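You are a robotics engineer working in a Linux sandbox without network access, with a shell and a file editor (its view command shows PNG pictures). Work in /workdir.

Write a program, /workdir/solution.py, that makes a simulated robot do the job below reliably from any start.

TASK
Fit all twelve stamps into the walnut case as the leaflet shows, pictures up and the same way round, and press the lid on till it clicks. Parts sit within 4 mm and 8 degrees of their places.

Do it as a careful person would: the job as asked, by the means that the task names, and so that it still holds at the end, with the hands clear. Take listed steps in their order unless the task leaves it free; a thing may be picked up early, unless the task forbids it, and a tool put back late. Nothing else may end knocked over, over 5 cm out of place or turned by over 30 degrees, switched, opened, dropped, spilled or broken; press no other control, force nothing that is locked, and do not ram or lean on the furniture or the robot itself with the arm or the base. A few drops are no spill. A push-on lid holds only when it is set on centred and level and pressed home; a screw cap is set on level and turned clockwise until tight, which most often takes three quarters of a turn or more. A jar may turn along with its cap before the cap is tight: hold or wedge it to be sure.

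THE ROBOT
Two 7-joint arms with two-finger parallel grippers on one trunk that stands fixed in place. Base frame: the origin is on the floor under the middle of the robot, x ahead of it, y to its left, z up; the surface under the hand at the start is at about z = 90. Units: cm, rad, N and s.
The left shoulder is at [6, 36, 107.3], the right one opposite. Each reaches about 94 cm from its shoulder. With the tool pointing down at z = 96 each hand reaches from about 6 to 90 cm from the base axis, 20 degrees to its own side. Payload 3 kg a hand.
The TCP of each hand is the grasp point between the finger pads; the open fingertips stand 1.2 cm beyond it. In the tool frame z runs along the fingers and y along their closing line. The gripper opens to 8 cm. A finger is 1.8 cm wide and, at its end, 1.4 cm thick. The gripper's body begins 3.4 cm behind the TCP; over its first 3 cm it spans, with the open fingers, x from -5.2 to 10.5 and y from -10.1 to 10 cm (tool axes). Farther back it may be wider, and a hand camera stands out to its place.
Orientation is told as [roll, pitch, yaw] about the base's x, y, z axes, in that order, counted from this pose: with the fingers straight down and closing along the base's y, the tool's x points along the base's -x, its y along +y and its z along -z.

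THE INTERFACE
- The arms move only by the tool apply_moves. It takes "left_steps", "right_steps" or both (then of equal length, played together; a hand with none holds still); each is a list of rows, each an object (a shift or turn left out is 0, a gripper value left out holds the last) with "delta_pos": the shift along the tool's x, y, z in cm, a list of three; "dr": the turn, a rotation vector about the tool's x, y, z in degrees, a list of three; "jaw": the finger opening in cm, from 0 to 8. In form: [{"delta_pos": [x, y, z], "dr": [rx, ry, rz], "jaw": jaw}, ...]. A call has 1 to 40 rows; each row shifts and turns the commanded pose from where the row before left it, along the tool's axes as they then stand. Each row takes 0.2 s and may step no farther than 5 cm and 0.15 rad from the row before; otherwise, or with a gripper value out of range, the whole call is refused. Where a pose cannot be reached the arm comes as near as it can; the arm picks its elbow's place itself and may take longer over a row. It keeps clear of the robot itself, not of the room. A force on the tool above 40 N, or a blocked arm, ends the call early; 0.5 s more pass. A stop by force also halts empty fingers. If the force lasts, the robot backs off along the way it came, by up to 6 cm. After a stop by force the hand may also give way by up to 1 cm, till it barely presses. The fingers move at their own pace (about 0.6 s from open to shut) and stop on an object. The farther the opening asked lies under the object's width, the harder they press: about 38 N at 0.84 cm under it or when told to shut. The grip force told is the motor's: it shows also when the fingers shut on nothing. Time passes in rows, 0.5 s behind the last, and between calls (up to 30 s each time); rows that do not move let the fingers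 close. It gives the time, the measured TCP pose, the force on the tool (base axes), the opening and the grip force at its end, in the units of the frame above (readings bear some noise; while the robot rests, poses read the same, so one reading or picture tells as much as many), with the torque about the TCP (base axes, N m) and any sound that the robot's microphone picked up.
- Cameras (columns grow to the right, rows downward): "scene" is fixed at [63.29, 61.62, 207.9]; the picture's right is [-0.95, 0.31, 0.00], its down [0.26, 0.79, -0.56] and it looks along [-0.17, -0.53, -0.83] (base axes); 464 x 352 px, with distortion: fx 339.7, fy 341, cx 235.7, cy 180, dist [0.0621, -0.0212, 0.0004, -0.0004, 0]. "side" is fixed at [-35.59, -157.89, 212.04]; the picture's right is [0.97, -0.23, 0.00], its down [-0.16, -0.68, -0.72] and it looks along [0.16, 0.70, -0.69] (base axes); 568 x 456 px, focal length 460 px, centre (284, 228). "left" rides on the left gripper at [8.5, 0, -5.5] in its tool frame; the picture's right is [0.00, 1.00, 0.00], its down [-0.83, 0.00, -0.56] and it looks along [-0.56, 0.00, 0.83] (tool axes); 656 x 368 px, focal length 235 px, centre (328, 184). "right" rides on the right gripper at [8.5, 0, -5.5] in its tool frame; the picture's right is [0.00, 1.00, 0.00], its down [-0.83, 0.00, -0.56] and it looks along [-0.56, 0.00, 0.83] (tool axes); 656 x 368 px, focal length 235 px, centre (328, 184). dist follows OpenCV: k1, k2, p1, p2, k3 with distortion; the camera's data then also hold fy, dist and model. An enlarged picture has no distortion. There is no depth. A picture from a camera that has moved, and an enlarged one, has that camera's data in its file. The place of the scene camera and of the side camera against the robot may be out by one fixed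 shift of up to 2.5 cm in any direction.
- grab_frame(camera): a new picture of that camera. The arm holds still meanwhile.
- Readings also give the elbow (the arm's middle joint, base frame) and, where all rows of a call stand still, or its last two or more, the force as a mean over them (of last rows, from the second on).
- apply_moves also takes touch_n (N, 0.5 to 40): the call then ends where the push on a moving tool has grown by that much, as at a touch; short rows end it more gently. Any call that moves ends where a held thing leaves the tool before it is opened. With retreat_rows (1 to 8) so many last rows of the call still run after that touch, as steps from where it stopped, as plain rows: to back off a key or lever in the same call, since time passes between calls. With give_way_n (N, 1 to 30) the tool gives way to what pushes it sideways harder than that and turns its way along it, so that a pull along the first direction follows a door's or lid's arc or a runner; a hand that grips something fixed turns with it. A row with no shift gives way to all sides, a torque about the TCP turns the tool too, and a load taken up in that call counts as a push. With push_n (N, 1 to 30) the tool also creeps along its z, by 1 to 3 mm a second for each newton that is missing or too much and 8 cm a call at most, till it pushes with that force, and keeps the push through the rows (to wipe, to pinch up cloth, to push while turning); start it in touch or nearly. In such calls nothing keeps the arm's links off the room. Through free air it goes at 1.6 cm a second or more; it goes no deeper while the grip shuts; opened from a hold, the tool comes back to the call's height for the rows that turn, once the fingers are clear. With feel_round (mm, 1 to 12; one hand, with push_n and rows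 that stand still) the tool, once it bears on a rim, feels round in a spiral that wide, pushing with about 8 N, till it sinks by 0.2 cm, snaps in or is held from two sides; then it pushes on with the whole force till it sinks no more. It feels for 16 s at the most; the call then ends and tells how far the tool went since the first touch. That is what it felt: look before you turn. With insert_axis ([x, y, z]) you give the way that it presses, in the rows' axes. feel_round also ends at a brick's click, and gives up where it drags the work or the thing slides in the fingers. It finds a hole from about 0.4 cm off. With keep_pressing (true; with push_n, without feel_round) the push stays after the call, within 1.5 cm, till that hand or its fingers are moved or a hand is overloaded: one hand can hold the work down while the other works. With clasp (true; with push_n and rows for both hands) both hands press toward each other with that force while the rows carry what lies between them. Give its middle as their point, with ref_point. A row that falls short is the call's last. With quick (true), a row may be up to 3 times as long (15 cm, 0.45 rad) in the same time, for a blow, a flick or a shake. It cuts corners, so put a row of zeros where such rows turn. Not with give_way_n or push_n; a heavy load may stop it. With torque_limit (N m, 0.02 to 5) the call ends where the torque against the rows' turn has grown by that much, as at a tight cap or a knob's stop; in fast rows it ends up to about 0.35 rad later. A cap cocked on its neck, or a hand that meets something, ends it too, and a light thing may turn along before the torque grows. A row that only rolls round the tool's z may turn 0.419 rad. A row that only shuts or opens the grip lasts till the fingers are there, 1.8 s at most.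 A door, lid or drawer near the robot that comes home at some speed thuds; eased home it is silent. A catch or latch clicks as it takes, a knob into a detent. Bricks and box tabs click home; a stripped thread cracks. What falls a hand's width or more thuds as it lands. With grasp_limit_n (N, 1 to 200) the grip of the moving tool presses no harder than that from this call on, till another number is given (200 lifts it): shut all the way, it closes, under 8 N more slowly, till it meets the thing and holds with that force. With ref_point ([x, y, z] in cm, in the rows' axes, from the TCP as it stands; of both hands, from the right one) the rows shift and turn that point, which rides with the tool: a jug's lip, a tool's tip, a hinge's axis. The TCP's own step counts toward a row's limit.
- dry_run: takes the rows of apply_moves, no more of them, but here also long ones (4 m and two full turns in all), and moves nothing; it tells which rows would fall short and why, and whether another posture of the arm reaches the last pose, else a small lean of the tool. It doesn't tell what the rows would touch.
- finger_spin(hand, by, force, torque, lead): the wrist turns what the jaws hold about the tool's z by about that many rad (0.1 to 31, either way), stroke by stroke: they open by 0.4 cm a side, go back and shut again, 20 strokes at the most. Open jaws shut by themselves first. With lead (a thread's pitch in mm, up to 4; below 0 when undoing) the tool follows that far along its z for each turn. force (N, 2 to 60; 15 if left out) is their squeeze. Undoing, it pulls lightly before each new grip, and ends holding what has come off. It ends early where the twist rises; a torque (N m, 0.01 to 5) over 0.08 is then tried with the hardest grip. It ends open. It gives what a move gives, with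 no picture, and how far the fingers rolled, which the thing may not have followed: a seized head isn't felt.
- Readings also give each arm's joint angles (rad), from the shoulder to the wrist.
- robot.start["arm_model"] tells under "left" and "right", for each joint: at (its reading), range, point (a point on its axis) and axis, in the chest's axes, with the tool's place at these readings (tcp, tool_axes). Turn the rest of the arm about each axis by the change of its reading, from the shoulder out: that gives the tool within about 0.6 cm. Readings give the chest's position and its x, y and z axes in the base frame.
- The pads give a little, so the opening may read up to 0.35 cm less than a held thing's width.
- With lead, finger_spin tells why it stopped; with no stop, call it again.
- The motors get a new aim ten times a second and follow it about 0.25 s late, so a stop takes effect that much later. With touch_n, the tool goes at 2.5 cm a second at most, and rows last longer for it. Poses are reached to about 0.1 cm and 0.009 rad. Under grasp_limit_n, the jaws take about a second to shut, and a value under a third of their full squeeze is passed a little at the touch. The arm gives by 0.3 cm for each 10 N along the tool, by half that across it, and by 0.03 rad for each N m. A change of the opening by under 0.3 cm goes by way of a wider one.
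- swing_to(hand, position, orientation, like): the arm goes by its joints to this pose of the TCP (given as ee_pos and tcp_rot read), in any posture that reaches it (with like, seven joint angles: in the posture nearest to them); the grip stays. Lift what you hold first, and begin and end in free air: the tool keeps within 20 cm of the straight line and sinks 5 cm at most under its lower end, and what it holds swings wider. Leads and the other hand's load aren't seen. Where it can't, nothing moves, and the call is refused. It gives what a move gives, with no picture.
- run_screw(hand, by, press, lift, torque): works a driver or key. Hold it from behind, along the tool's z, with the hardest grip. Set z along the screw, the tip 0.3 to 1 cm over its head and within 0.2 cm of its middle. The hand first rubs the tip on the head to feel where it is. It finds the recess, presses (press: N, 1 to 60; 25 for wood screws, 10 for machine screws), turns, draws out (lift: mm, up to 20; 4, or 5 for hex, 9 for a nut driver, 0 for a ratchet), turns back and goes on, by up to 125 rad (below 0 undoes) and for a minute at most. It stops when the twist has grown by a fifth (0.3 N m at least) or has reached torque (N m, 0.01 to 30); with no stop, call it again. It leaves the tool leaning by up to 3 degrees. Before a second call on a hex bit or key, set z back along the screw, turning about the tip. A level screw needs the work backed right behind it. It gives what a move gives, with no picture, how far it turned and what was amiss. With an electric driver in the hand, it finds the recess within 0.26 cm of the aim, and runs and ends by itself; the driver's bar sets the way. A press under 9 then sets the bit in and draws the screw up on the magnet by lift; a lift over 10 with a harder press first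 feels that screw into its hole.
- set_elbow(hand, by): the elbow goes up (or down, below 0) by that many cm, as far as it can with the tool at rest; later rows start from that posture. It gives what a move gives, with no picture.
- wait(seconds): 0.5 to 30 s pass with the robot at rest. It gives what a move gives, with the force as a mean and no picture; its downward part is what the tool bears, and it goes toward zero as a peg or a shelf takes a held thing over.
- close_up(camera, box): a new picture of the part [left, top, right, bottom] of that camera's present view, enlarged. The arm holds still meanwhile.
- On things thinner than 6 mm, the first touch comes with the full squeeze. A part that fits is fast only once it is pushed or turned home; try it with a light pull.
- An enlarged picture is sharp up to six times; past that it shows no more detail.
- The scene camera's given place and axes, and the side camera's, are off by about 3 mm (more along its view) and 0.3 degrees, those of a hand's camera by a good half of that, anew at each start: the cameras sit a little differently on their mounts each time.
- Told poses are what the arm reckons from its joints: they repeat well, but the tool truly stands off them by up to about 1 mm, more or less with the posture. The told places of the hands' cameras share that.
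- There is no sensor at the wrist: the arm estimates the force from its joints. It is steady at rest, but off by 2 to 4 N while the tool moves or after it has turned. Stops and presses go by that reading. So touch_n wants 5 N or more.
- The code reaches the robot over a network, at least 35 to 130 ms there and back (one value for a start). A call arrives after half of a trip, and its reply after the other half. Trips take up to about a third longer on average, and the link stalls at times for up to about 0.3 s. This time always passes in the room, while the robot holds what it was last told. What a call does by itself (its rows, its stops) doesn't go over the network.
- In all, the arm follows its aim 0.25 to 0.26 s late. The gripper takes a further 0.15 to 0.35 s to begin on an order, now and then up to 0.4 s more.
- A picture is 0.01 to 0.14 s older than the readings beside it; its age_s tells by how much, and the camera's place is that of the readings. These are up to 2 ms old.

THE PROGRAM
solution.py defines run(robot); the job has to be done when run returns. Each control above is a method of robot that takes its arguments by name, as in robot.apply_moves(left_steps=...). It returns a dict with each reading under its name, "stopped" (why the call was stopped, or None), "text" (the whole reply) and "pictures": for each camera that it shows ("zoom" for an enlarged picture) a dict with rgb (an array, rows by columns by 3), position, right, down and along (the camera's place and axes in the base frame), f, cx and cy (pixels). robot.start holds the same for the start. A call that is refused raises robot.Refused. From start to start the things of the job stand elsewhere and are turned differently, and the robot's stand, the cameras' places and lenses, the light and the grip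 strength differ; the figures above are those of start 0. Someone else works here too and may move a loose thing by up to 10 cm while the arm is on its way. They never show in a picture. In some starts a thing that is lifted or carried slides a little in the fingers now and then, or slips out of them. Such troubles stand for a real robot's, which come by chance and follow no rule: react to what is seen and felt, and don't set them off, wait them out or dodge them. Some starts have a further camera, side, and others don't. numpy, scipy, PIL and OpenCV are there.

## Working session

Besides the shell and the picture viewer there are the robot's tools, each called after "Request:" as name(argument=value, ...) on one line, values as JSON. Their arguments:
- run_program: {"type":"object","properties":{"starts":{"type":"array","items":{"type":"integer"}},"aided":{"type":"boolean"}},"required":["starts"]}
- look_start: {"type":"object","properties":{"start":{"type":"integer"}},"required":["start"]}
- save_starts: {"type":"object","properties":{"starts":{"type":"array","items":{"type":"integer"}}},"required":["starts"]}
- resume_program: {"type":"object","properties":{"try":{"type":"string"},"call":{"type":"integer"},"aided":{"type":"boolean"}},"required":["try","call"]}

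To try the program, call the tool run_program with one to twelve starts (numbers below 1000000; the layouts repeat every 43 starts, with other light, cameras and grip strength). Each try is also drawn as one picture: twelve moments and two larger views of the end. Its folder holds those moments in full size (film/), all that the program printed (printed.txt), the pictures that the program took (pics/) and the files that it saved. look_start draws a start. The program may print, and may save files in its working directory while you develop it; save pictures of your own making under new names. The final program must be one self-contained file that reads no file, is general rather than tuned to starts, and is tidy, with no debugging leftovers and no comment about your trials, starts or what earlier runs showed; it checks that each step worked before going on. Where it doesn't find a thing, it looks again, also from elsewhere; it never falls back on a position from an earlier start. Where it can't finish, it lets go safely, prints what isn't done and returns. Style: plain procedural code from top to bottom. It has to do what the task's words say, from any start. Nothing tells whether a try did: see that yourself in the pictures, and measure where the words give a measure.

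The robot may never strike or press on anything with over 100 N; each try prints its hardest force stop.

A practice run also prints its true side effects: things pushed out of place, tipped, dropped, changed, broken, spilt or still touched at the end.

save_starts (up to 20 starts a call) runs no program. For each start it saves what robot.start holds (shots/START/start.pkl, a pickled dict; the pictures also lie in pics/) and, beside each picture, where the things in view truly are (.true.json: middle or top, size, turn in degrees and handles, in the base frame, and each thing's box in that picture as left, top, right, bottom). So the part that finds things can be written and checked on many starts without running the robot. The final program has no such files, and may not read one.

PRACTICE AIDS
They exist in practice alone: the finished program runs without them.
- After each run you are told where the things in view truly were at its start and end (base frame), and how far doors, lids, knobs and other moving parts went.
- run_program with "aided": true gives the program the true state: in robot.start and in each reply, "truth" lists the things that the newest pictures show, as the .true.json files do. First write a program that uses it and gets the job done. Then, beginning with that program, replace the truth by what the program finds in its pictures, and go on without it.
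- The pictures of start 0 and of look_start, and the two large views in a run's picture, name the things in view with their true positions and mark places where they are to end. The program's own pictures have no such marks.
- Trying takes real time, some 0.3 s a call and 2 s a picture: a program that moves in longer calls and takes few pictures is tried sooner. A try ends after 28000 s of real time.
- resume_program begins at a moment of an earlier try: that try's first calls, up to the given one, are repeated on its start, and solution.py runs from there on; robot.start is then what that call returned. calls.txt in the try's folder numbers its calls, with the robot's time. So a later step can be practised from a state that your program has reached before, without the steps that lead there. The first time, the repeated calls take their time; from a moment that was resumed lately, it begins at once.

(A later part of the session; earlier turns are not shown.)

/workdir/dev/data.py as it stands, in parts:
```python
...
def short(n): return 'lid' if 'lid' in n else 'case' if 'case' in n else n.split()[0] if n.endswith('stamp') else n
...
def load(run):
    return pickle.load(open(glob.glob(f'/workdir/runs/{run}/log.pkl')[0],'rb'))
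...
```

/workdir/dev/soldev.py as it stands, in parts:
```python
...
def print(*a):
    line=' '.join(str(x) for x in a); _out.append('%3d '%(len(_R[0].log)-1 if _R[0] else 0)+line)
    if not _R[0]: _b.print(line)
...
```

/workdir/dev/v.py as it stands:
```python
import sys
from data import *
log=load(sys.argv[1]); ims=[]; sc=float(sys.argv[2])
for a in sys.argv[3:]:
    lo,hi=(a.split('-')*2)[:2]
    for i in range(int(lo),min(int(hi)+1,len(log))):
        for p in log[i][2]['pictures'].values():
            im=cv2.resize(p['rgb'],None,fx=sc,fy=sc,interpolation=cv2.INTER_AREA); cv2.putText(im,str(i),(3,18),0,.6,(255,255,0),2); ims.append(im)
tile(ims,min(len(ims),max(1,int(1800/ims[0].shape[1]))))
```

Request:
run_program(starts=[479,780,1081,1385,1643,1680,1989,2298,2603,2906,3209,3513], aided=true)

```text
start 479: the program ran to its end; ended at 461 s after 268 calls; force stops 0; side effects: none; picture: runs/033_start479/film.png
truly, at the start (base frame, cm): walnut stamp case middle [75.3, 15.5, 91.0], turned -87.0 degrees; house stamp middle [59.1, 0.8, 91.3], turned 69.0 degrees; bird stamp middle [61.3, 18.5, 91.3], turned -47.0 degrees; leaf stamp middle [93.5, 43.9, 91.3], turned 18.0 degrees; toadstool stamp middle [72.9, 33.2, 91.3], turned 94.0 degrees; cat stamp middle [77.8, 40.6, 91.3], turned -26.0 degrees; tree stamp middle [60.4, -23.1, 91.3], turned -128.0 degrees; heart stamp middle [66.7, 2.4, 91.3], turned 3.0 degrees; star stamp middle [75.7, -4.8, 91.3], turned -113.0 degrees; flower stamp middle [64.1, 26.2, 91.3], turned 148.0 degrees; cup stamp middle [64.0, 44.7, 91.3], turned 90.0 degrees; apple stamp middle [57.0, 25.3, 91.3], turned -84.0 degrees; cloud stamp middle [61.2, 11.4, 91.3], turned -6.0 degrees; stamp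 case lid middle [75.3, -25.7, 92.2], turned -126.0 degrees; pen barrel middle [75.0, -47.0, 95.5], turned -90.0 degrees
truly, at the end (base frame, cm): walnut stamp case middle [75.6, 15.5, 91.0], turned -87.0 degrees; house stamp middle [78.4, 20.7, 91.9], turned -87.0 degrees; bird stamp middle [78.7, 15.7, 91.9], turned -87.0 degrees; leaf stamp middle [79.9, 10.6, 91.9], turned -87.0 degrees; toadstool stamp middle [76.9, 12.4, 91.9], turned -87.0 degrees; cat stamp middle [77.0, 9.5, 91.9], turned -87.0 degrees; tree stamp middle [73.4, 22.5, 91.9], turned -87.0 degrees; heart stamp middle [75.5, 19.6, 91.9], turned -87.0 degrees; star stamp middle [75.7, 15.5, 91.9], turned -87.0 degrees; flower stamp middle [72.5, 19.5, 91.9], turned -87.0 degrees; cup stamp middle [72.8, 14.6, 91.9], turned -87.0 degrees; apple stamp middle [74.1, 9.4, 91.9], turned -87.0 degrees; cloud stamp middle [72.0, 9.4, 91.9], turned -87.0 degrees; stamp case lid middle [75.6, 15.5, 93.6], turned -87.0 degrees; ink refill middle [75.0, -59.0, 96.7], turned -90.0 degrees; trim ring middle [75.0, -53.0, 94.0], turned -90.0 degrees
real 354 cpu 39 packed 12 268 All twelve stamps are in their places and the lid has clicked.

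start 780: the program ran to its end; ended at 466 s after 246 calls; force stops 0; side effects: stamp bird on the floor; picture: runs/033_start780/film.png
truly, at the start (base frame, cm): walnut stamp case middle [75.3, 15.5, 91.0], turned -87.0 degrees; house stamp middle [59.1, 0.8, 91.3], turned 69.0 degrees; bird stamp middle [61.3, 18.5, 91.3], turned -47.0 degrees; leaf stamp middle [93.5, 43.9, 91.3], turned 18.0 degrees; toadstool stamp middle [72.9, 33.2, 91.3], turned 94.0 degrees; cat stamp middle [77.8, 40.6, 91.3], turned -26.0 degrees; tree stamp middle [60.4, -23.1, 91.3], turned -128.0 degrees; heart stamp middle [66.7, 2.4, 91.3], turned 3.0 degrees; star stamp middle [75.7, -4.8, 91.3], turned -113.0 degrees; flower stamp middle [64.1, 26.2, 91.3], turned 148.0 degrees; cup stamp middle [64.0, 44.7, 91.3], turned 90.0 degrees; apple stamp middle [57.0, 25.3, 91.3], turned -84.0 degrees; cloud stamp middle [61.2, 11.4, 91.3], turned -6.0 degrees; stamp case lid middle [75.3, -25.7, 92.2], turned -126.0 degrees
truly, at the end (base frame, cm): walnut stamp case middle [75.4, 15.5, 91.0], turned -87.0 degrees; house stamp middle [78.2, 20.7, 91.9], turned -87.0 degrees; bird stamp middle [44.8, 18.1, 2.0], turned -58.0 degrees; leaf stamp middle [79.7, 10.6, 91.9], turned -87.0 degrees; toadstool stamp middle [72.9, 33.2, 91.3], turned 94.0 degrees; cat stamp middle [76.8, 9.5, 91.9], turned -87.0 degrees; tree stamp middle [60.4, -23.1, 91.3], turned -128.0 degrees; heart stamp middle [66.7, 2.4, 91.3], turned 3.0 degrees; star stamp middle [75.7, -4.8, 91.3], turned -113.0 degrees; flower stamp middle [64.1, 26.2, 91.3], turned 148.0 degrees; cup stamp middle [64.0, 44.7, 91.3], turned 90.0 degrees; apple stamp middle [57.0, 25.3, 91.3], turned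 -84.0 degrees; cloud stamp middle [61.0, 8.1, 91.0], turned -3.0 degrees; stamp case lid middle [75.3, -25.7, 92.2], turned -126.0 degrees; ink refill middle [75.0, -59.0, 96.7], turned -90.0 degrees; trim ring middle [75.0, -53.0, 94.0], turned -90.0 degrees
real 492 cpu 163 packed 3 246 Not done: the lid is off; not packed: bird, tree, toadstool, apple, heart, flower, star, cup, cloud

start 1081: the program ran to its end; ended at 443 s after 251 calls; force stops 0; side effects: none; picture: runs/033_start1081/film.png
truly, at the start (base frame, cm): walnut stamp case middle [75.3, 15.5, 91.0], turned -87.0 degrees; house stamp middle [59.1, 0.8, 91.3], turned 69.0 degrees; bird stamp middle [61.3, 18.5, 91.3], turned -47.0 degrees; leaf stamp middle [93.5, 43.9, 91.3], turned 18.0 degrees; toadstool stamp middle [72.9, 33.2, 91.3], turned 94.0 degrees; cat stamp middle [77.8, 40.6, 91.3], turned -26.0 degrees; tree stamp middle [60.4, -23.1, 91.3], turned -128.0 degrees; heart stamp middle [66.7, 2.4, 91.3], turned 3.0 degrees; star stamp middle [75.7, -4.8, 91.3], turned -113.0 degrees; flower stamp middle [64.1, 26.2, 91.3], turned 148.0 degrees; cup stamp middle [64.0, 44.7, 91.3], turned 90.0 degrees; apple stamp middle [57.0, 25.3, 91.3], turned -84.0 degrees; cloud stamp middle [61.2, 11.4, 91.3], turned -6.0 degrees; stamp case lid middle [75.3, -25.7, 92.2], turned -126.0 degrees; pen barrel middle [75.0, -47.0, 95.5], turned -90.0 degrees
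truly, at the end (base frame, cm): walnut stamp case middle [75.5, 15.5, 91.0], turned -87.0 degrees; house stamp middle [78.4, 20.7, 91.9], turned -87.0 degrees; bird stamp middle [78.6, 15.8, 91.9], turned -88.0 degrees; leaf stamp middle [79.8, 10.7, 91.9], turned -87.0 degrees; toadstool stamp middle [76.8, 12.5, 91.9], turned -88.0 degrees; cat stamp middle [77.0, 9.5, 91.9], turned -87.0 degrees; tree stamp middle [73.3, 22.5, 91.9], turned -87.0 degrees; heart stamp middle [75.5, 19.6, 91.9], turned -86.0 degrees; star stamp middle [75.7, 15.6, 91.9], turned -88.0 degrees; flower stamp middle [72.4, 19.5, 91.9], turned -87.0 degrees; cup stamp middle [72.8, 14.6, 91.9], turned -88.0 degrees; apple stamp middle [74.0, 9.4, 91.9], turned -88.0 degrees; cloud stamp middle [71.9, 9.4, 91.9], turned -87.0 degrees; stamp case lid middle [75.5, 15.5, 93.6], turned -87.0 degrees; ink refill middle [75.0, -59.0, 96.7], turned -90.0 degrees; trim ring middle [75.0, -53.0, 94.0], turned -90.0 degrees
real 340 cpu 37 packed 12 251 All twelve stamps are in their places and the lid has clicked.

start 1385: the program ran to its end; ended at 433 s after 257 calls; force stops 0; side effects: none; picture: runs/033_start1385/film.png
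truly, at the start (base frame, cm): walnut stamp case middle [76.9, -7.4, 91.0], turned -79.0 degrees; house stamp middle [68.6, -49.3, 91.3], turned -148.0 degrees; bird stamp middle [64.8, -28.1, 91.3], turned 120.0 degrees; leaf stamp middle [78.8, 7.5, 91.3], turned 25.0 degrees; toadstool stamp middle [63.6, 5.0, 91.3], turned -170.0 degrees; cat stamp middle [75.1, 16.1, 91.3], turned 32.0 degrees; tree stamp middle [77.9, -34.2, 91.3], turned 79.0 degrees; heart stamp middle [62.9, -17.4, 91.3], turned -101.0 degrees; star stamp middle [67.1, -38.1, 91.3], turned 93.0 degrees; flower stamp middle [61.2, -10.1, 91.3], turned -75.0 degrees; cup stamp middle [67.3, 16.9, 91.3], turned 134.0 degrees; apple stamp middle [65.6, -3.0, 91.3], turned 92.0 degrees; cloud stamp middle [93.2, 24.8, 91.3], turned 127.0 degrees; stamp case lid middle [84.2, -47.8, 92.2], turned -91.0 degrees
truly, at the end (base frame, cm): walnut stamp case middle [77.1, -7.0, 91.0], turned -80.0 degrees; house stamp middle [79.3, -1.5, 91.9], turned -80.0 degrees; bird stamp middle [80.1, -6.4, 91.9], turned -80.0 degrees; leaf stamp middle [81.9, -11.2, 91.9], turned -80.0 degrees; toadstool stamp middle [78.7, -9.8, 91.9], turned -79.0 degrees; cat stamp middle [79.2, -12.8, 91.9], turned -80.0 degrees; tree stamp middle [73.9, -0.4, 91.9], turned -80.0 degrees; heart stamp middle [76.5, -2.9, 91.9], turned -81.0 degrees; star stamp middle [77.1, -6.9, 91.9], turned -80.0 degrees; flower stamp middle [73.5, -3.4, 91.9], turned -80.0 degrees; cup stamp middle [74.3, -8.2, 91.9], turned -80.0 degrees; apple stamp middle [76.3, -13.3, 91.9], turned -81.0 degrees; cloud stamp middle [74.2, -13.5, 91.9], turned -80.0 degrees; stamp case lid middle [77.1, -7.0, 93.6], turned -80.0 degrees; pen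 barrel middle [75.0, -67.0, 95.5], turned -90.0 degrees; ink refill middle [75.0, -79.0, 96.7], turned -90.0 degrees
truly, parts that move: left stock cupboard door turns from 0 (shut) to 108 (open) degrees: 0 at the start, 0 to 0 on the way, 0 at the end
real 354 cpu 38 packed 12 257 All twelve stamps are in their places and the lid has clicked.

start 1643: the program ran to its end; ended at 444 s after 267 calls; force stops 0; side effects: none; picture: runs/033_start1643/film.png
truly, at the start (base frame, cm): walnut stamp case middle [76.9, -7.4, 91.0], turned -79.0 degrees; house stamp middle [68.6, -49.3, 91.3], turned -148.0 degrees; bird stamp middle [64.8, -28.1, 91.3], turned 120.0 degrees; leaf stamp middle [78.8, 7.5, 91.3], turned 25.0 degrees; toadstool stamp middle [63.6, 5.0, 91.3], turned -170.0 degrees; cat stamp middle [75.1, 16.1, 91.3], turned 32.0 degrees; tree stamp middle [77.9, -34.2, 91.3], turned 79.0 degrees; heart stamp middle [62.9, -17.4, 91.3], turned -101.0 degrees; star stamp middle [67.1, -38.1, 91.3], turned 93.0 degrees; flower stamp middle [61.2, -10.1, 91.3], turned -75.0 degrees; cup stamp middle [67.3, 16.9, 91.3], turned 134.0 degrees; apple stamp middle [65.6, -3.0, 91.3], turned 92.0 degrees; cloud stamp middle [93.2, 24.8, 91.3], turned 127.0 degrees; stamp case lid middle [84.2, -47.8, 92.2], turned -91.0 degrees
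truly, at the end (base frame, cm): walnut stamp case middle [77.2, -7.2, 91.0], turned -80.0 degrees; house stamp middle [79.3, -1.7, 91.9], turned -80.0 degrees; bird stamp middle [80.2, -6.6, 91.9], turned -80.0 degrees; leaf stamp middle [82.1, -11.5, 91.9], turned -80.0 degrees; toadstool stamp middle [78.8, -10.1, 91.9], turned -80.0 degrees; cat stamp middle [79.4, -13.0, 91.9], turned -80.0 degrees; tree stamp middle [74.0, -0.6, 91.9], turned -80.0 degrees; heart stamp middle [76.6, -3.2, 91.9], turned -80.0 degrees; star stamp middle [77.3, -7.3, 91.9], turned -80.0 degrees; flower stamp middle [73.6, -3.7, 91.9], turned -80.0 degrees; cup stamp middle [74.5, -8.5, 91.9], turned -80.0 degrees; apple stamp middle [76.5, -13.5, 91.9], turned -80.0 degrees; cloud stamp middle [74.5, -13.7, 91.9], turned -80.0 degrees; stamp case lid middle [77.2, -7.2, 93.6], turned -80.0 degrees; pen barrel middle [75.0, -67.0, 95.5], turned -90.0 degrees; pen parts block middle [75.0, -73.0, 92.2], turned -90.0 degrees
truly, parts that move: left stock cupboard door turns from 0 (shut) to 108 (open) degrees: 0 at the start, 0 to 0 on the way, 0 at the end
real 361 cpu 39 packed 12 267 All twelve stamps are in their places and the lid has clicked.

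start 1680: the program ran to its end; ended at 443 s after 245 calls; force stops 0; side effects: none; picture: runs/033_start1680/film.png
truly, at the start (base frame, cm): walnut stamp case middle [76.5, 3.8, 91.0], turned -99.0 degrees; house stamp middle [74.3, -22.9, 91.3], turned 41.0 degrees; bird stamp middle [62.5, -16.8, 91.3], turned 62.0 degrees; leaf stamp middle [78.2, 21.6, 91.3], turned -161.0 degrees; toadstool stamp middle [78.8, 27.7, 91.3], turned 175.0 degrees; cat stamp middle [72.3, 36.2, 91.3], turned -94.0 degrees; tree stamp middle [82.5, -16.0, 91.3], turned 89.0 degrees; heart stamp middle [63.9, -4.5, 91.3], turned 25.0 degrees; star stamp middle [70.0, -12.0, 91.3], turned 150.0 degrees; flower stamp middle [61.0, 8.6, 91.3], turned -134.0 degrees; cup stamp middle [86.0, 30.7, 91.3], turned 79.0 degrees; apple stamp middle [59.2, 30.1, 91.3], turned 93.0 degrees; cloud stamp middle [62.3, 22.0, 91.3], turned -165.0 degrees; stamp case lid middle [93.8, -29.5, 92.2], turned 8.0 degrees
truly, at the end (base frame, cm): walnut stamp case middle [76.5, 3.7, 91.0], turned -99.0 degrees; house stamp middle [80.3, 8.2, 91.9], turned -99.0 degrees; bird stamp middle [79.5, 3.4, 91.9], turned -100.0 degrees; leaf stamp middle [79.7, -1.9, 91.9], turned -99.0 degrees; toadstool stamp middle [77.1, 0.5, 91.9], turned -100.0 degrees; cat stamp middle [76.7, -2.4, 91.9], turned -99.0 degrees; tree stamp middle [75.7, 11.0, 91.9], turned -99.0 degrees; heart stamp middle [77.3, 7.8, 91.9], turned -99.0 degrees; star stamp middle [76.6, 3.7, 91.9], turned -100.0 degrees; flower stamp middle [74.2, 8.3, 91.9], turned -99.0 degrees; cup stamp middle [73.5, 3.4, 91.9], turned -100.0 degrees; apple stamp middle [73.7, -1.9, 91.9], turned -99.0 degrees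; cloud stamp middle [71.7, -1.4, 91.9], turned -99.0 degrees; stamp case lid middle [76.5, 3.7, 93.6], turned 81.0 degrees; ink refill middle [75.0, -69.0, 96.7], turned -90.0 degrees; trim ring middle [75.0, -63.0, 94.0], turned -90.0 degrees
real 328 cpu 33 packed 12 245 All twelve stamps are in their places and the lid has clicked.

start 1989: the program ran to its end; ended at 426 s after 253 calls; force stops 0; side effects: none; picture: runs/033_start1989/film.png
truly, at the start (base frame, cm): walnut stamp case middle [75.7, 5.6, 91.0], turned -176.0 degrees; house stamp middle [77.0, -18.0, 91.3], turned 10.0 degrees; bird stamp middle [79.3, -34.2, 91.3], turned -39.0 degrees; leaf stamp middle [73.7, 16.1, 91.3], turned -30.0 degrees; toadstool stamp middle [62.2, 18.0, 91.3], turned -53.0 degrees; cat stamp middle [60.7, 4.4, 91.3], turned 54.0 degrees; tree stamp middle [64.8, -24.0, 91.3], turned 139.0 degrees; heart stamp middle [74.3, -7.0, 91.3], turned 21.0 degrees; star stamp middle [84.8, -8.8, 91.3], turned 179.0 degrees; flower stamp middle [59.6, -4.3, 91.3], turned -24.0 degrees; cup stamp middle [85.0, 17.2, 91.3], turned 150.0 degrees; apple stamp middle [74.7, 29.5, 91.3], turned 44.0 degrees; cloud stamp middle [66.8, -15.0, 91.3], turned 169.0 degrees; stamp case lid middle [64.7, -40.8, 92.2], turned 85.0 degrees
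truly, at the end (base frame, cm): walnut stamp case middle [75.8, 5.4, 91.0], turned -176.0 degrees; house stamp middle [81.1, 2.7, 91.9], turned -176.0 degrees; bird stamp middle [76.2, 2.3, 91.9], turned -176.0 degrees; leaf stamp middle [71.1, 0.9, 91.9], turned -176.0 degrees; toadstool stamp middle [72.8, 4.0, 91.9], turned -176.0 degrees; cat stamp middle [69.9, 3.8, 91.9], turned -176.0 degrees; tree stamp middle [82.7, 7.9, 91.9], turned -176.0 degrees; heart stamp middle [79.9, 5.6, 91.9], turned -176.0 degrees; star stamp middle [75.8, 5.2, 91.9], turned -176.0 degrees; flower stamp middle [79.7, 8.6, 91.9], turned -176.0 degrees; cup stamp middle [74.8, 8.3, 91.9], turned -176.0 degrees; apple stamp middle [69.6, 6.7, 91.9], turned -176.0 degrees; cloud stamp middle [69.7, 8.8, 91.9], turned -176.0 degrees; stamp case lid middle [75.8, 5.4, 93.6], turned -176.0 degrees; ink refill middle [75.0, -74.0, 96.7], turned -90.0 degrees; trim ring middle [75.0, -68.0, 94.0], turned -90.0 degrees
real 330 cpu 33 packed 12 253 All twelve stamps are in their places and the lid has clicked.

start 2298: the program ran to its end; ended at 411 s after 246 calls; force stops 0; side effects: none; picture: runs/033_start2298/film.png
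truly, at the start (base frame, cm): walnut stamp case middle [69.8, -6.9, 91.0], turned 67.0 degrees; house stamp middle [69.0, -32.9, 91.3], turned 99.0 degrees; bird stamp middle [74.2, -21.4, 91.3], turned -169.0 degrees; leaf stamp middle [63.2, 13.2, 91.3], turned 83.0 degrees; toadstool stamp middle [82.6, 14.6, 91.3], turned -121.0 degrees; cat stamp middle [76.0, 18.2, 91.3], turned -42.0 degrees; tree stamp middle [84.5, -11.6, 91.3], turned -126.0 degrees; heart stamp middle [58.0, -26.5, 91.3], turned 126.0 degrees; star stamp middle [75.4, -32.1, 91.3], turned 61.0 degrees; flower stamp middle [94.7, -37.0, 91.3], turned -88.0 degrees; cup stamp middle [73.1, 8.5, 91.3], turned -51.0 degrees; apple stamp middle [69.9, 20.4, 91.3], turned -120.0 degrees; cloud stamp middle [68.7, 26.9, 91.3], turned -13.0 degrees; stamp case lid middle [65.4, -49.5, 92.2], turned -80.0 degrees
truly, at the end (base frame, cm): walnut stamp case middle [70.0, -7.0, 91.0], turned 66.0 degrees; house stamp middle [74.9, -3.5, 91.9], turned -114.0 degrees; bird stamp middle [72.9, -8.1, 91.9], turned -114.0 degrees; leaf stamp middle [71.7, -13.2, 91.9], turned -114.0 degrees; toadstool stamp middle [69.8, -10.3, 91.9], turned -113.0 degrees; cat stamp middle [68.7, -13.0, 91.9], turned -114.0 degrees; tree stamp middle [71.1, 0.3, 91.9], turned -114.0 degrees; heart stamp middle [71.8, -3.3, 91.9], turned -114.0 degrees; star stamp middle [70.1, -7.1, 91.9], turned -114.0 degrees; flower stamp middle [69.1, -2.0, 91.9], turned -114.0 degrees; cup stamp middle [67.1, -6.5, 91.9], turned -114.0 degrees; apple stamp middle [66.0, -11.8, 91.9], turned -113.0 degrees; cloud stamp middle [64.1, -10.9, 91.9], turned -113.0 degrees; stamp case lid middle [70.0, -7.0, 93.6], turned -114.0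 degrees; pen barrel middle [75.0, -67.0, 95.5], turned -90.0 degrees; ink refill middle [75.0, -79.0, 96.7], turned -90.0 degrees
truly, parts that move: left stock cupboard door turns from 0 (shut) to 108 (open) degrees: 0 at the start, 0 to 0 on the way, 0 at the end; right stock cupboard door turns from 0 (shut) to 108 (open) degrees: 0 at the start, 0 to 0 on the way, 0 at the end
real 310 cpu 33 packed 12 246 All twelve stamps are in their places and the lid has clicked.

start 2603: the program ran to its end; ended at 438 s after 243 calls; force stops 0; side effects: none; picture: runs/033_start2603/film.png
truly, at the start (base frame, cm): walnut stamp case middle [78.7, -2.2, 91.0], turned -97.0 degrees; house stamp middle [66.5, -13.9, 91.3], turned -36.0 degrees; bird stamp middle [80.7, -21.6, 91.3], turned -39.0 degrees; leaf stamp middle [59.7, 15.7, 91.3], turned 67.0 degrees; toadstool stamp middle [65.4, 6.3, 91.3], turned 85.0 degrees; cat stamp middle [80.7, 23.6, 91.3], turned -60.0 degrees; tree stamp middle [60.0, -25.1, 91.3], turned -14.0 degrees; heart stamp middle [69.0, -21.6, 91.3], turned 27.0 degrees; star stamp middle [68.5, -36.0, 91.3], turned -175.0 degrees; flower stamp middle [80.8, -37.9, 91.3], turned 179.0 degrees; cup stamp middle [78.0, 16.3, 91.3], turned 0.0 degrees; apple stamp middle [59.9, 7.9, 91.3], turned 57.0 degrees; cloud stamp middle [65.5, 19.9, 91.3], turned 164.0 degrees; stamp case lid middle [64.4, -52.7, 92.2], turned -93.0 degrees
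truly, at the end (base frame, cm): walnut stamp case middle [78.8, -2.2, 91.0], turned -97.0 degrees; house stamp middle [82.5, 2.4, 91.9], turned -97.0 degrees; bird stamp middle [81.8, -2.5, 91.9], turned -98.0 degrees; leaf stamp middle [82.1, -7.8, 91.9], turned -97.0 degrees; toadstool stamp middle [79.5, -5.4, 91.9], turned -98.0 degrees; cat stamp middle [79.1, -8.4, 91.9], turned -98.0 degrees; tree stamp middle [77.8, 5.0, 91.9], turned -97.0 degrees; heart stamp middle [79.4, 1.8, 91.9], turned -96.0 degrees; star stamp middle [78.8, -2.3, 91.9], turned -98.0 degrees; flower stamp middle [76.4, 2.3, 91.9], turned -98.0 degrees; cup stamp middle [75.7, -2.6, 91.9], turned -97.0 degrees; apple stamp middle [76.2, -8.0, 91.9], turned -98.0 degrees; cloud stamp middle [74.2, -7.6, 91.9], turned -98.0 degrees; stamp case lid middle [78.8, -2.2, 93.6], turned -98.0 degrees; pen barrel middle [75.0, -67.0, 95.5], turned -90.0 degrees; trim ring middle [75.0, -73.0, 94.0], turned -90.0 degrees
truly, parts that move: left stock cupboard door turns from 0 (shut) to 108 (open) degrees: 0 at the start, 0 to 0 on the way, 0 at the end
real 341 cpu 36 packed 12 243 All twelve stamps are in their places and the lid has clicked.

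start 2906: the program ran to its end; ended at 417 s after 261 calls; force stops 0; side effects: none; picture: runs/033_start2906/film.png
truly, at the start (base frame, cm): walnut stamp case middle [78.3, -3.6, 91.0], turned -90.0 degrees; house stamp middle [79.2, -16.7, 91.3], turned -13.0 degrees; bird stamp middle [70.6, -20.5, 91.3], turned 163.0 degrees; leaf stamp middle [71.9, 21.8, 91.3], turned 1.0 degrees; toadstool stamp middle [60.3, 14.8, 91.3], turned 82.0 degrees; cat stamp middle [84.0, 24.9, 91.3], turned 58.0 degrees; tree stamp middle [82.6, -23.3, 91.3], turned 127.0 degrees; heart stamp middle [63.1, -28.6, 91.3], turned -87.0 degrees; star stamp middle [61.8, 0.0, 91.3], turned -81.0 degrees; flower stamp middle [82.0, -30.3, 91.3], turned 57.0 degrees; cup stamp middle [83.2, 11.4, 91.3], turned -140.0 degrees; apple stamp middle [59.4, -7.0, 91.3], turned -62.0 degrees; cloud stamp middle [61.0, 8.0, 91.3], turned -105.0 degrees; stamp case lid middle [76.8, -49.6, 92.2], turned -53.0 degrees
truly, at the end (base frame, cm): walnut stamp case middle [78.6, -3.6, 91.0], turned -89.0 degrees; house stamp middle [81.6, 1.5, 91.9], turned -89.0 degrees; bird stamp middle [81.7, -3.4, 91.9], turned -89.0 degrees; leaf stamp middle [82.7, -8.6, 91.9], turned -89.0 degrees; toadstool stamp middle [79.8, -6.7, 91.9], turned -89.0 degrees; cat stamp middle [79.8, -9.7, 91.9], turned -89.0 degrees; tree stamp middle [76.6, 3.4, 91.9], turned -89.0 degrees; heart stamp middle [78.6, 0.5, 91.9], turned -90.0 degrees; star stamp middle [78.7, -3.6, 91.9], turned -89.0 degrees; flower stamp middle [75.6, 0.5, 91.9], turned -89.0 degrees; cup stamp middle [75.7, -4.4, 91.9], turned -89.0 degrees; apple stamp middle [76.9, -9.7, 91.9], turned -89.0 degrees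; cloud stamp middle [74.7, -9.5, 91.9], turned -90.0 degrees; stamp case lid middle [78.6, -3.6, 93.6], turned -89.0 degrees; pen barrel middle [75.0, -67.0, 95.5], turned -90.0 degrees; ink refill middle [75.0, -79.0, 96.7], turned -90.0 degrees
truly, parts that move: left stock cupboard door turns from 0 (shut) to 108 (open) degrees: 0 at the start, 0 to 0 on the way, 0 at the end
real 356 cpu 41 packed 12 261 All twelve stamps are in their places and the lid has clicked.

start 3209: the program ran to its end; ended at 535 s after 295 calls; force stops 0; side effects: none; picture: runs/033_start3209/film.png
truly, at the start (base frame, cm): walnut stamp case middle [74.3, -6.8, 91.0], turned -74.0 degrees; house stamp middle [60.8, -22.2, 91.3], turned 179.0 degrees; bird stamp middle [80.4, -23.8, 91.3], turned 157.0 degrees; leaf stamp middle [61.6, -5.9, 91.3], turned 60.0 degrees; toadstool stamp middle [70.6, 25.7, 91.3], turned 106.0 degrees; cat stamp middle [80.6, 18.8, 91.3], turned -79.0 degrees; tree stamp middle [72.8, -30.5, 91.3], turned -91.0 degrees; heart stamp middle [68.3, -20.6, 91.3], turned 24.0 degrees; star stamp middle [82.7, -32.8, 91.3], turned 140.0 degrees; flower stamp middle [61.8, -16.1, 91.3], turned -83.0 degrees; cup stamp middle [69.3, 8.7, 91.3], turned 58.0 degrees; apple stamp middle [61.4, 19.4, 91.3], turned 41.0 degrees; cloud stamp middle [87.0, 26.3, 91.3], turned 164.0 degrees; stamp case lid middle [72.2, -48.9, 92.2], turned 73.0 degrees; leaflet middle [97.1, -7.7, 103.3], turned -92.0 degrees
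truly, at the end (base frame, cm): walnut stamp case middle [74.6, -6.7, 91.0], turned -74.0 degrees; house stamp middle [76.1, -1.0, 91.9], turned -74.0 degrees; bird stamp middle [77.5, -5.7, 91.9], turned -74.0 degrees; leaf stamp middle [79.9, -10.4, 91.9], turned -73.0 degrees; toadstool stamp middle [76.6, -9.4, 91.9], turned -72.0 degrees; cat stamp middle [77.4, -12.2, 91.9], turned -73.0 degrees; tree stamp middle [70.7, -0.5, 91.9], turned -74.0 degrees; heart stamp middle [73.6, -2.7, 91.9], turned -73.0 degrees; star stamp middle [74.7, -6.6, 91.9], turned -74.0 degrees; flower stamp middle [70.7, -3.5, 91.9], turned -74.0 degrees; cup stamp middle [72.0, -8.3, 91.9], turned -73.0 degrees; apple stamp middle [74.6, -13.0, 91.9], turned -73.0 degrees; cloud stamp middle [72.5, -13.5, 91.9], turned -73.0 degrees; stamp case lid middle [74.6, -6.7, 93.6], turned 106.0 degrees; pen barrel middle [75.0, -67.0, 95.5], turned -90.0 degrees; ink refill middle [75.0, -79.0, 96.7], turned -90.0 degrees
truly, parts that move: right stock cupboard door turns from 0 (shut) to 108 (open) degrees: 0 at the start, 0 to 0 on the way, 0 at the end; left stock cupboard door turns from 0 (shut) to 108 (open) degrees: 0 at the start, 0 to 0 on the way, 0 at the end
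real 427 cpu 63 packed 12 295 All twelve stamps are in their places and the lid has clicked.

start 3513: the program ran to its end; ended at 423 s after 264 calls; force stops 0; side effects: none; picture: runs/033_start3513/film.png
truly, at the start (base frame, cm): walnut stamp case middle [68.6, 9.1, 91.0], turned 6.0 degrees; house stamp middle [63.7, -22.3, 91.3], turned 168.0 degrees; bird stamp middle [82.0, -29.6, 91.3], turned -42.0 degrees; leaf stamp middle [68.7, 24.1, 91.3], turned 113.0 degrees; toadstool stamp middle [57.9, 19.5, 91.3], turned 170.0 degrees; cat stamp middle [81.0, 22.1, 91.3], turned -171.0 degrees; tree stamp middle [84.7, -8.4, 91.3], turned 2.0 degrees; heart stamp middle [76.1, -3.9, 91.3], turned -160.0 degrees; star stamp middle [64.5, -3.3, 91.3], turned -63.0 degrees; flower stamp middle [73.0, -20.5, 91.3], turned -116.0 degrees; cup stamp middle [75.8, 29.2, 91.3], turned 89.0 degrees; apple stamp middle [70.0, 32.6, 91.3], turned -43.0 degrees; cloud stamp middle [84.5, 8.0, 91.3], turned -136.0 degrees; stamp case lid middle [68.4, -40.5, 92.2], turned 83.0 degrees
truly, at the end (base frame, cm): walnut stamp case middle [68.8, 9.0, 91.0], turned 6.0 degrees; house stamp middle [74.1, 6.5, 91.9], turned -175.0 degrees; bird stamp middle [69.2, 6.0, 91.9], turned -174.0 degrees; leaf stamp middle [64.1, 4.5, 91.9], turned -174.0 degrees; toadstool stamp middle [65.8, 7.6, 91.9], turned -175.0 degrees; cat stamp middle [62.9, 7.3, 91.9], turned -174.0 degrees; tree stamp middle [75.7, 11.7, 91.9], turned -174.0 degrees; heart stamp middle [72.9, 9.4, 91.9], turned -174.0 degrees; star stamp middle [68.8, 8.9, 91.9], turned -174.0 degrees; flower stamp middle [72.6, 12.4, 91.9], turned -174.0 degrees; cup stamp middle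 [67.7, 11.9, 91.9], turned -175.0 degrees; apple stamp middle [62.6, 10.2, 91.9], turned -175.0 degrees; cloud stamp middle [62.5, 12.4, 91.9], turned -174.0 degrees; stamp case lid middle [68.8, 9.0, 93.6], turned 6.0 degrees; ink refill middle [75.0, -69.0, 96.7], turned -90.0 degrees; trim ring middle [75.0, -63.0, 94.0], turned -90.0 degrees
real 340 cpu 33 packed 12 264 All twelve stamps are in their places and the lid has clicked.
```

```bash
cd /workdir/dev; ./d 033_start780 | sed -n '/ bird \(left\|right\)/,$p' | cut -c1-140 | grep -v " lead " | head -24; ./p slips.py '033_*'; cat > trace.py <<'E'
# trace.py RUN FROM TO NAMES : hand and true poses per call
from data import *
import sys
log=load(sys.argv[1])
for i,(n,k,r) in list(enumerate(log))[int(sys.argv[2]):int(sys.argv[3])+1]:
    if 't' not in r: continue
    h='left' if 'left_steps' in k or k.get('hand')=='left' else 'right'
    print(i,h[0],r['t'],np.round(r[h+'_ee_pos'],1).tolist(),np.degrees(r[h+'_tcp_rot']).round().astype(int).tolist(),r[h+'_grip_width'],[(short(t['name']),t['centre'],t['tilt']) for t in r.get('truth',[]) if short(t['name']) in sys.argv[4:]],[l for l in r['text'].split('\n') if 'heard' in l])
E
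```

```text
 97 bird left cost 1.5 w 3.9 open 5.5 yaw/lean [-177. 20.] at [78.37 15.77]
 99 track bird .85 1.0 [.01 -.01 -.04] 
101 grip 3.82 3.92
101 way [-.12 -9.] [.16 9.] [.02 -.12] [-.16 -.12]
102 STOP stopped in row 8 (left hand): the held thing left the tool; the commanded pose is now the measured one
102 SOUND ['heard: thud']
102 MISS [-5.58 -1.51 -2.39 5.5 -.8 -13.4] ['stopped in row 8 (left hand): the held thing left the tool; the commanded pose is now the measu
103 SOUND ['heard: thud']
111 MISS [.06 .05 -.24 0 0 0] []
119 UNWOUND [-1.09, .69, 1.53, 1.73, -.77, 1.34, -2.27]
136 UNWOUND [-1.08, .66, 1.51, 1.73, -.74, 1.34, -2.3]
145 UNWOUND [-1.08, .68, 1.53, 1.73, -.77, 1.35, -2.27]
150 UNWOUND [-1.08, .68, 1.52, 1.73, -.76, 1.35, -2.28]
152 track flower .98 .99 [.01 0 -.01] 
152 track apple .95 .99 [.03 .07 0] 
152 track cloud .32 .99 [.24 -1.2 .01] 
159 UNWOUND [-1.07, .61, 1.47, 1.73, -.69, 1.31, -2.32]
171 track heart .96 .99 [.06 -.03 0] 
171 track cloud .0 .99 [0 0 .] 
179 track star .76 .99 [.05 -.05 .01] 
187 track cup .7 1.0 [0 .04 -.04] 
187 track toadstool .96 .99 [.01 .04 -.03] 
193 track toadstool .97 .99 [.01 0 .01] 
198 MISS [-.22 .07 -.05 0 -.1 .1] []
033_start1989 125 apple npacked 6 calls 1 dt 2.6 moved 8 landed 2 from src 6 from hand z 91.3 tilt 0 to case 22
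033_start2298 81 bird npacked 3 calls 1 dt 2.1 moved 7 landed 3 from src 4 from hand z 91.3 tilt 0 to case 12
033_start3209 208 cloud npacked 11 calls 1 dt 4.2 moved 34 landed 23 from src 11 from hand z 91.0 tilt 90 to case 16
033_start479 93 cat npacked 2 calls 1 dt 2.1 moved 11 landed 0 from src 12 from hand z 91.3 tilt 0 to case 18
033_start780 102 bird npacked 3 calls 1 dt 2.1 moved 11 landed 16 from src 27 from hand z 2.0 tilt 90 to case 31
```

```bash
cd /workdir/dev && ./p trace.py 033_start780 100 106 bird cloud; python3 v.py 033_start780 0.9 99 104-108; cat > /tmp/a.py <<'E'
from data import *
log=load('033_start780')
for r in log[102][1]['left_steps']: print(np.round(r['delta_pos'],1),np.round(r['dr'],1))
E
./p /tmp/a.py; ./p slips.py '0[12]*'
```

```text
100 l 190.6 [61.2, 18.5, 93.3] [0, 20, -137] 5.5 [('bird', [61.3, 18.5, 91.3], 0), ('cloud', [61.2, 11.4, 91.3], 0)] []
101 l 192.3 [61.2, 18.5, 93.2] [0, 20, -137] 3.82 [('bird', [61.2, 18.5, 91.3], 0), ('cloud', [61.2, 11.4, 91.3], 0)] []
102 l 194.4 [72.1, 16.8, 98.2] [-1, 19, -163] 0.0 [('bird', [48.3, 11.2, 5.2], 9), ('cloud', [61.0, 8.1, 91.0], 90)] ['heard: thud']
103 l 195.8 [72.0, 16.8, 98.4] [-1, 20, -163] 4.75 [('bird', [44.8, 18.1, 2.0], 90), ('cloud', [61.0, 8.1, 91.0], 90)] ['heard: thud']
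104 l 197.0 [72.0, 16.8, 100.8] [-1, 20, -163] 4.75 [('bird', [44.8, 18.1, 2.0], 90), ('cloud', [61.0, 8.1, 91.0], 90)] []
105 l 198.8 [65.6, 14.8, 108.9] [0, 34, -163] 8.0 [('bird', [44.8, 18.1, 2.0], 90), ('cloud', [61.0, 8.1, 91.0], 90)] []
[ 0.9  0.  -2.4] [-0.  0. -0.]
[ 0.9  0.  -2.4] [0. 0. 0.]
[1.6 2.3 0.6] [-2.3  0.   6.3]
[1.9 2.1 0.7] [-2.3  0.   6.3]
[2.1 1.8 0.8] [-2.3  0.   6.3]
[2.3 1.5 0.8] [-2.3  0.   6.3]
[2.4 1.2 0.9] [-2.3  0.   6.3]
[2.5 0.9 0.9] [-2.3  0.   6.3]
[-0.1  0.   0.4] [0. 0. 0.]
[0. 0. 0.] [0. 0. 0.]
013_start0 203 cloud npacked 11 calls 1 dt 2.6 moved 20 landed 7 from src 13 from hand z 91.3 tilt 0 to case 23
013_start1 127 toadstool npacked 5 calls 1 dt 2.9 moved 11 landed 5 from src 6 from hand z 91.3 tilt 0 to case 29
013_start1 181 flower npacked 8 calls 1 dt 2.6 moved 19 landed 7 from src 12 from hand z 91.3 tilt 0 to case 19
013_start1 193 flower npacked 8 calls 1 dt 2.1 moved 13 landed 0 from src 13 from hand z 91.3 tilt 0 to case 19
013_start1 246 cup npacked 10 calls 1 dt 2.4 moved 17 landed 6 from src 11 from hand z 91.3 tilt 0 to case 31
017_start12 277 cup npacked 6 calls 1 dt 3.0 moved 25 landed 13 from src 12 from hand z 91.3 tilt 0 to case 19
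018_start22 37 house npacked 0 calls 7 dt 8.5 moved 24 landed 24 from src 0 from hand z 91.9 tilt 0 to case 6
018_start28 41 house npacked 0 calls 1 dt 2.1 moved 4 landed 2 from src 3 from hand z 91.3 tilt 0 to case 15
018_start6 73 leaf npacked 1 calls 1 dt 4.9 moved 43 landed 33 from src 10 from hand z 91.0 tilt 90 to case 8
022_start28 286 tree npacked 4 calls 1 dt 2.1 moved 12 landed 3 from src 9 from hand z 91.0 tilt 90 to case 14
022_start28 321 tree npacked 4 calls 1 dt 2.1 moved 0 landed 5 from src 5 from hand z 91.0 tilt 90 to case 37
023_start16 223 cup npacked 10 calls 1 dt 2.2 moved 6 landed 4 from src 2 from hand z 91.3 tilt 0 to case 22
023_start21 37 house npacked 0 calls 1 dt 2.0 moved 4 landed 1 from src 5 from hand z 91.3 tilt 0 to case 21
023_start28 75 leaf npacked 1 calls 1 dt 2.7 moved 19 landed 7 from src 12 from hand z 91.3 tilt 0 to case 24
023_start6 44 house npacked 0 calls 1 dt 2.9 moved 8 landed 4 from src 4 from hand z 91.3 tilt 0 to case 18
024_start27 415 star npacked 9 calls 1 dt 2.0 moved 4 landed 0 from src 4 from hand z 91.3 tilt 0 to case 28
029_start50 284 cup npacked 10 calls 1 dt 3.3 moved 18 landed 13 from src 5 from hand z 92.1 tilt 32 to case 8
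029_start50 318 cloud npacked 11 calls 1 dt 2.2 moved 13 landed 5 from src 10 from hand z 91.0 tilt 90 to case 28
```

View /tmp/m.png

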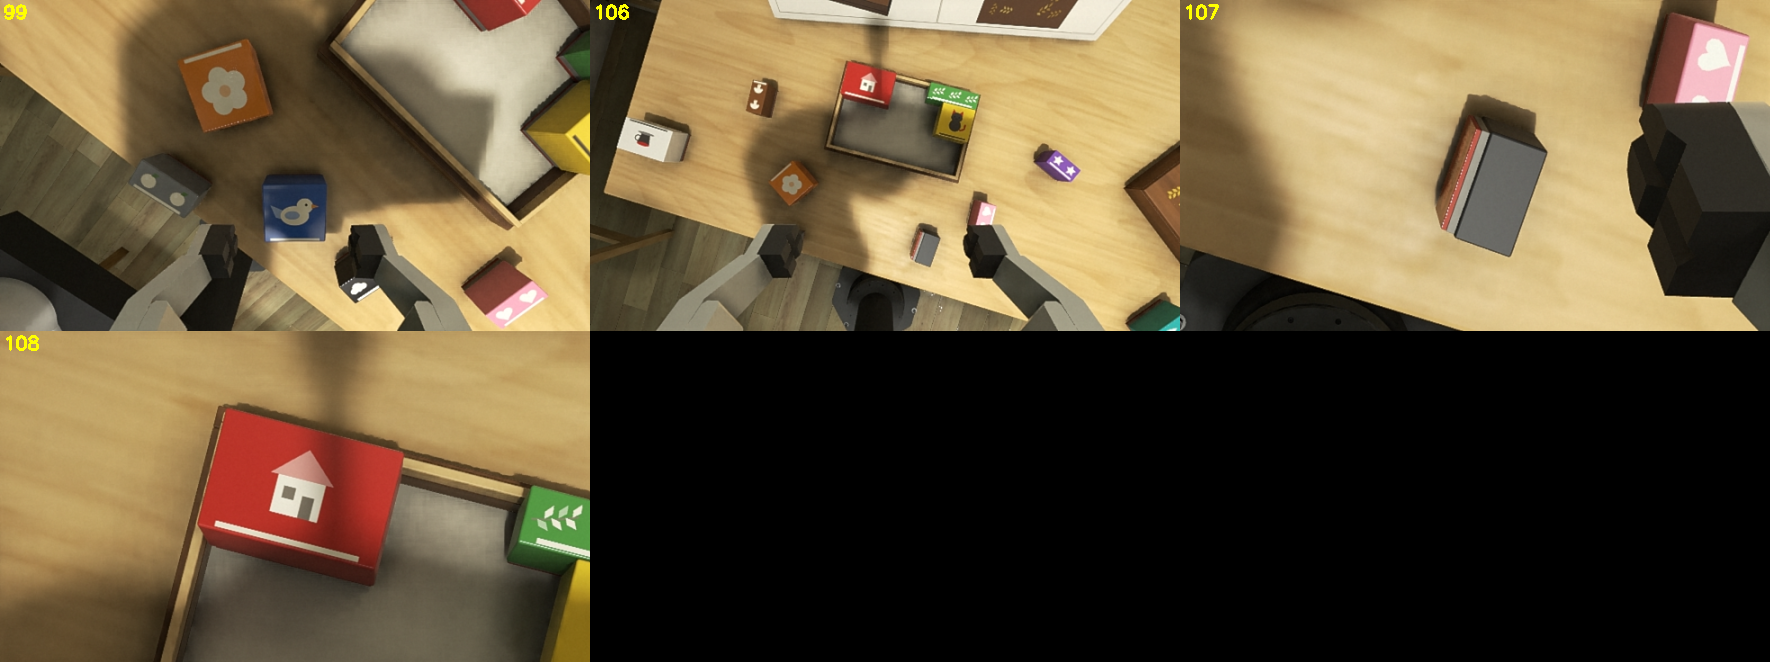

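```bash
cd /workdir; ls dev dev/src; wc -l dev/src/*
```

```text
dev:
A.pkl
base.py
build.sh
d
data.py
drops.pkl
ds.py
e1.py
ed.py
falls.pkl
final.py
gen.py
keep
leaflets.pkl
lint.py
mkfalls.py
mont.py
p
plansim.py
prim.pkl
prim.py
q.py
rec.py
res.sh
sab.py
slips.py
sol.py
soldev.py
src
surveys.pkl
t1.py
t10.py
t11.py
t12.py
t2.py
t3.py
t4.py
t5.py
t6.py
t7.py
t8.py
t9.py
tex.py
tex2.py
top.py
trace.py
v.py

dev/src:
00_head.py
10_geom.py
20_models.py
30_vision.py
40_motion.py
50_find.py
60_carry.py
70_pack.py
80_lid.py
90_run.py
  118 dev/src/00_head.py
  123 dev/src/10_geom.py
  211 dev/src/20_models.py
  185 dev/src/30_vision.py
  183 dev/src/40_motion.py
  214 dev/src/50_find.py
  242 dev/src/60_carry.py
  181 dev/src/70_pack.py
   62 dev/src/80_lid.py
   50 dev/src/90_run.py
 1569 total
```

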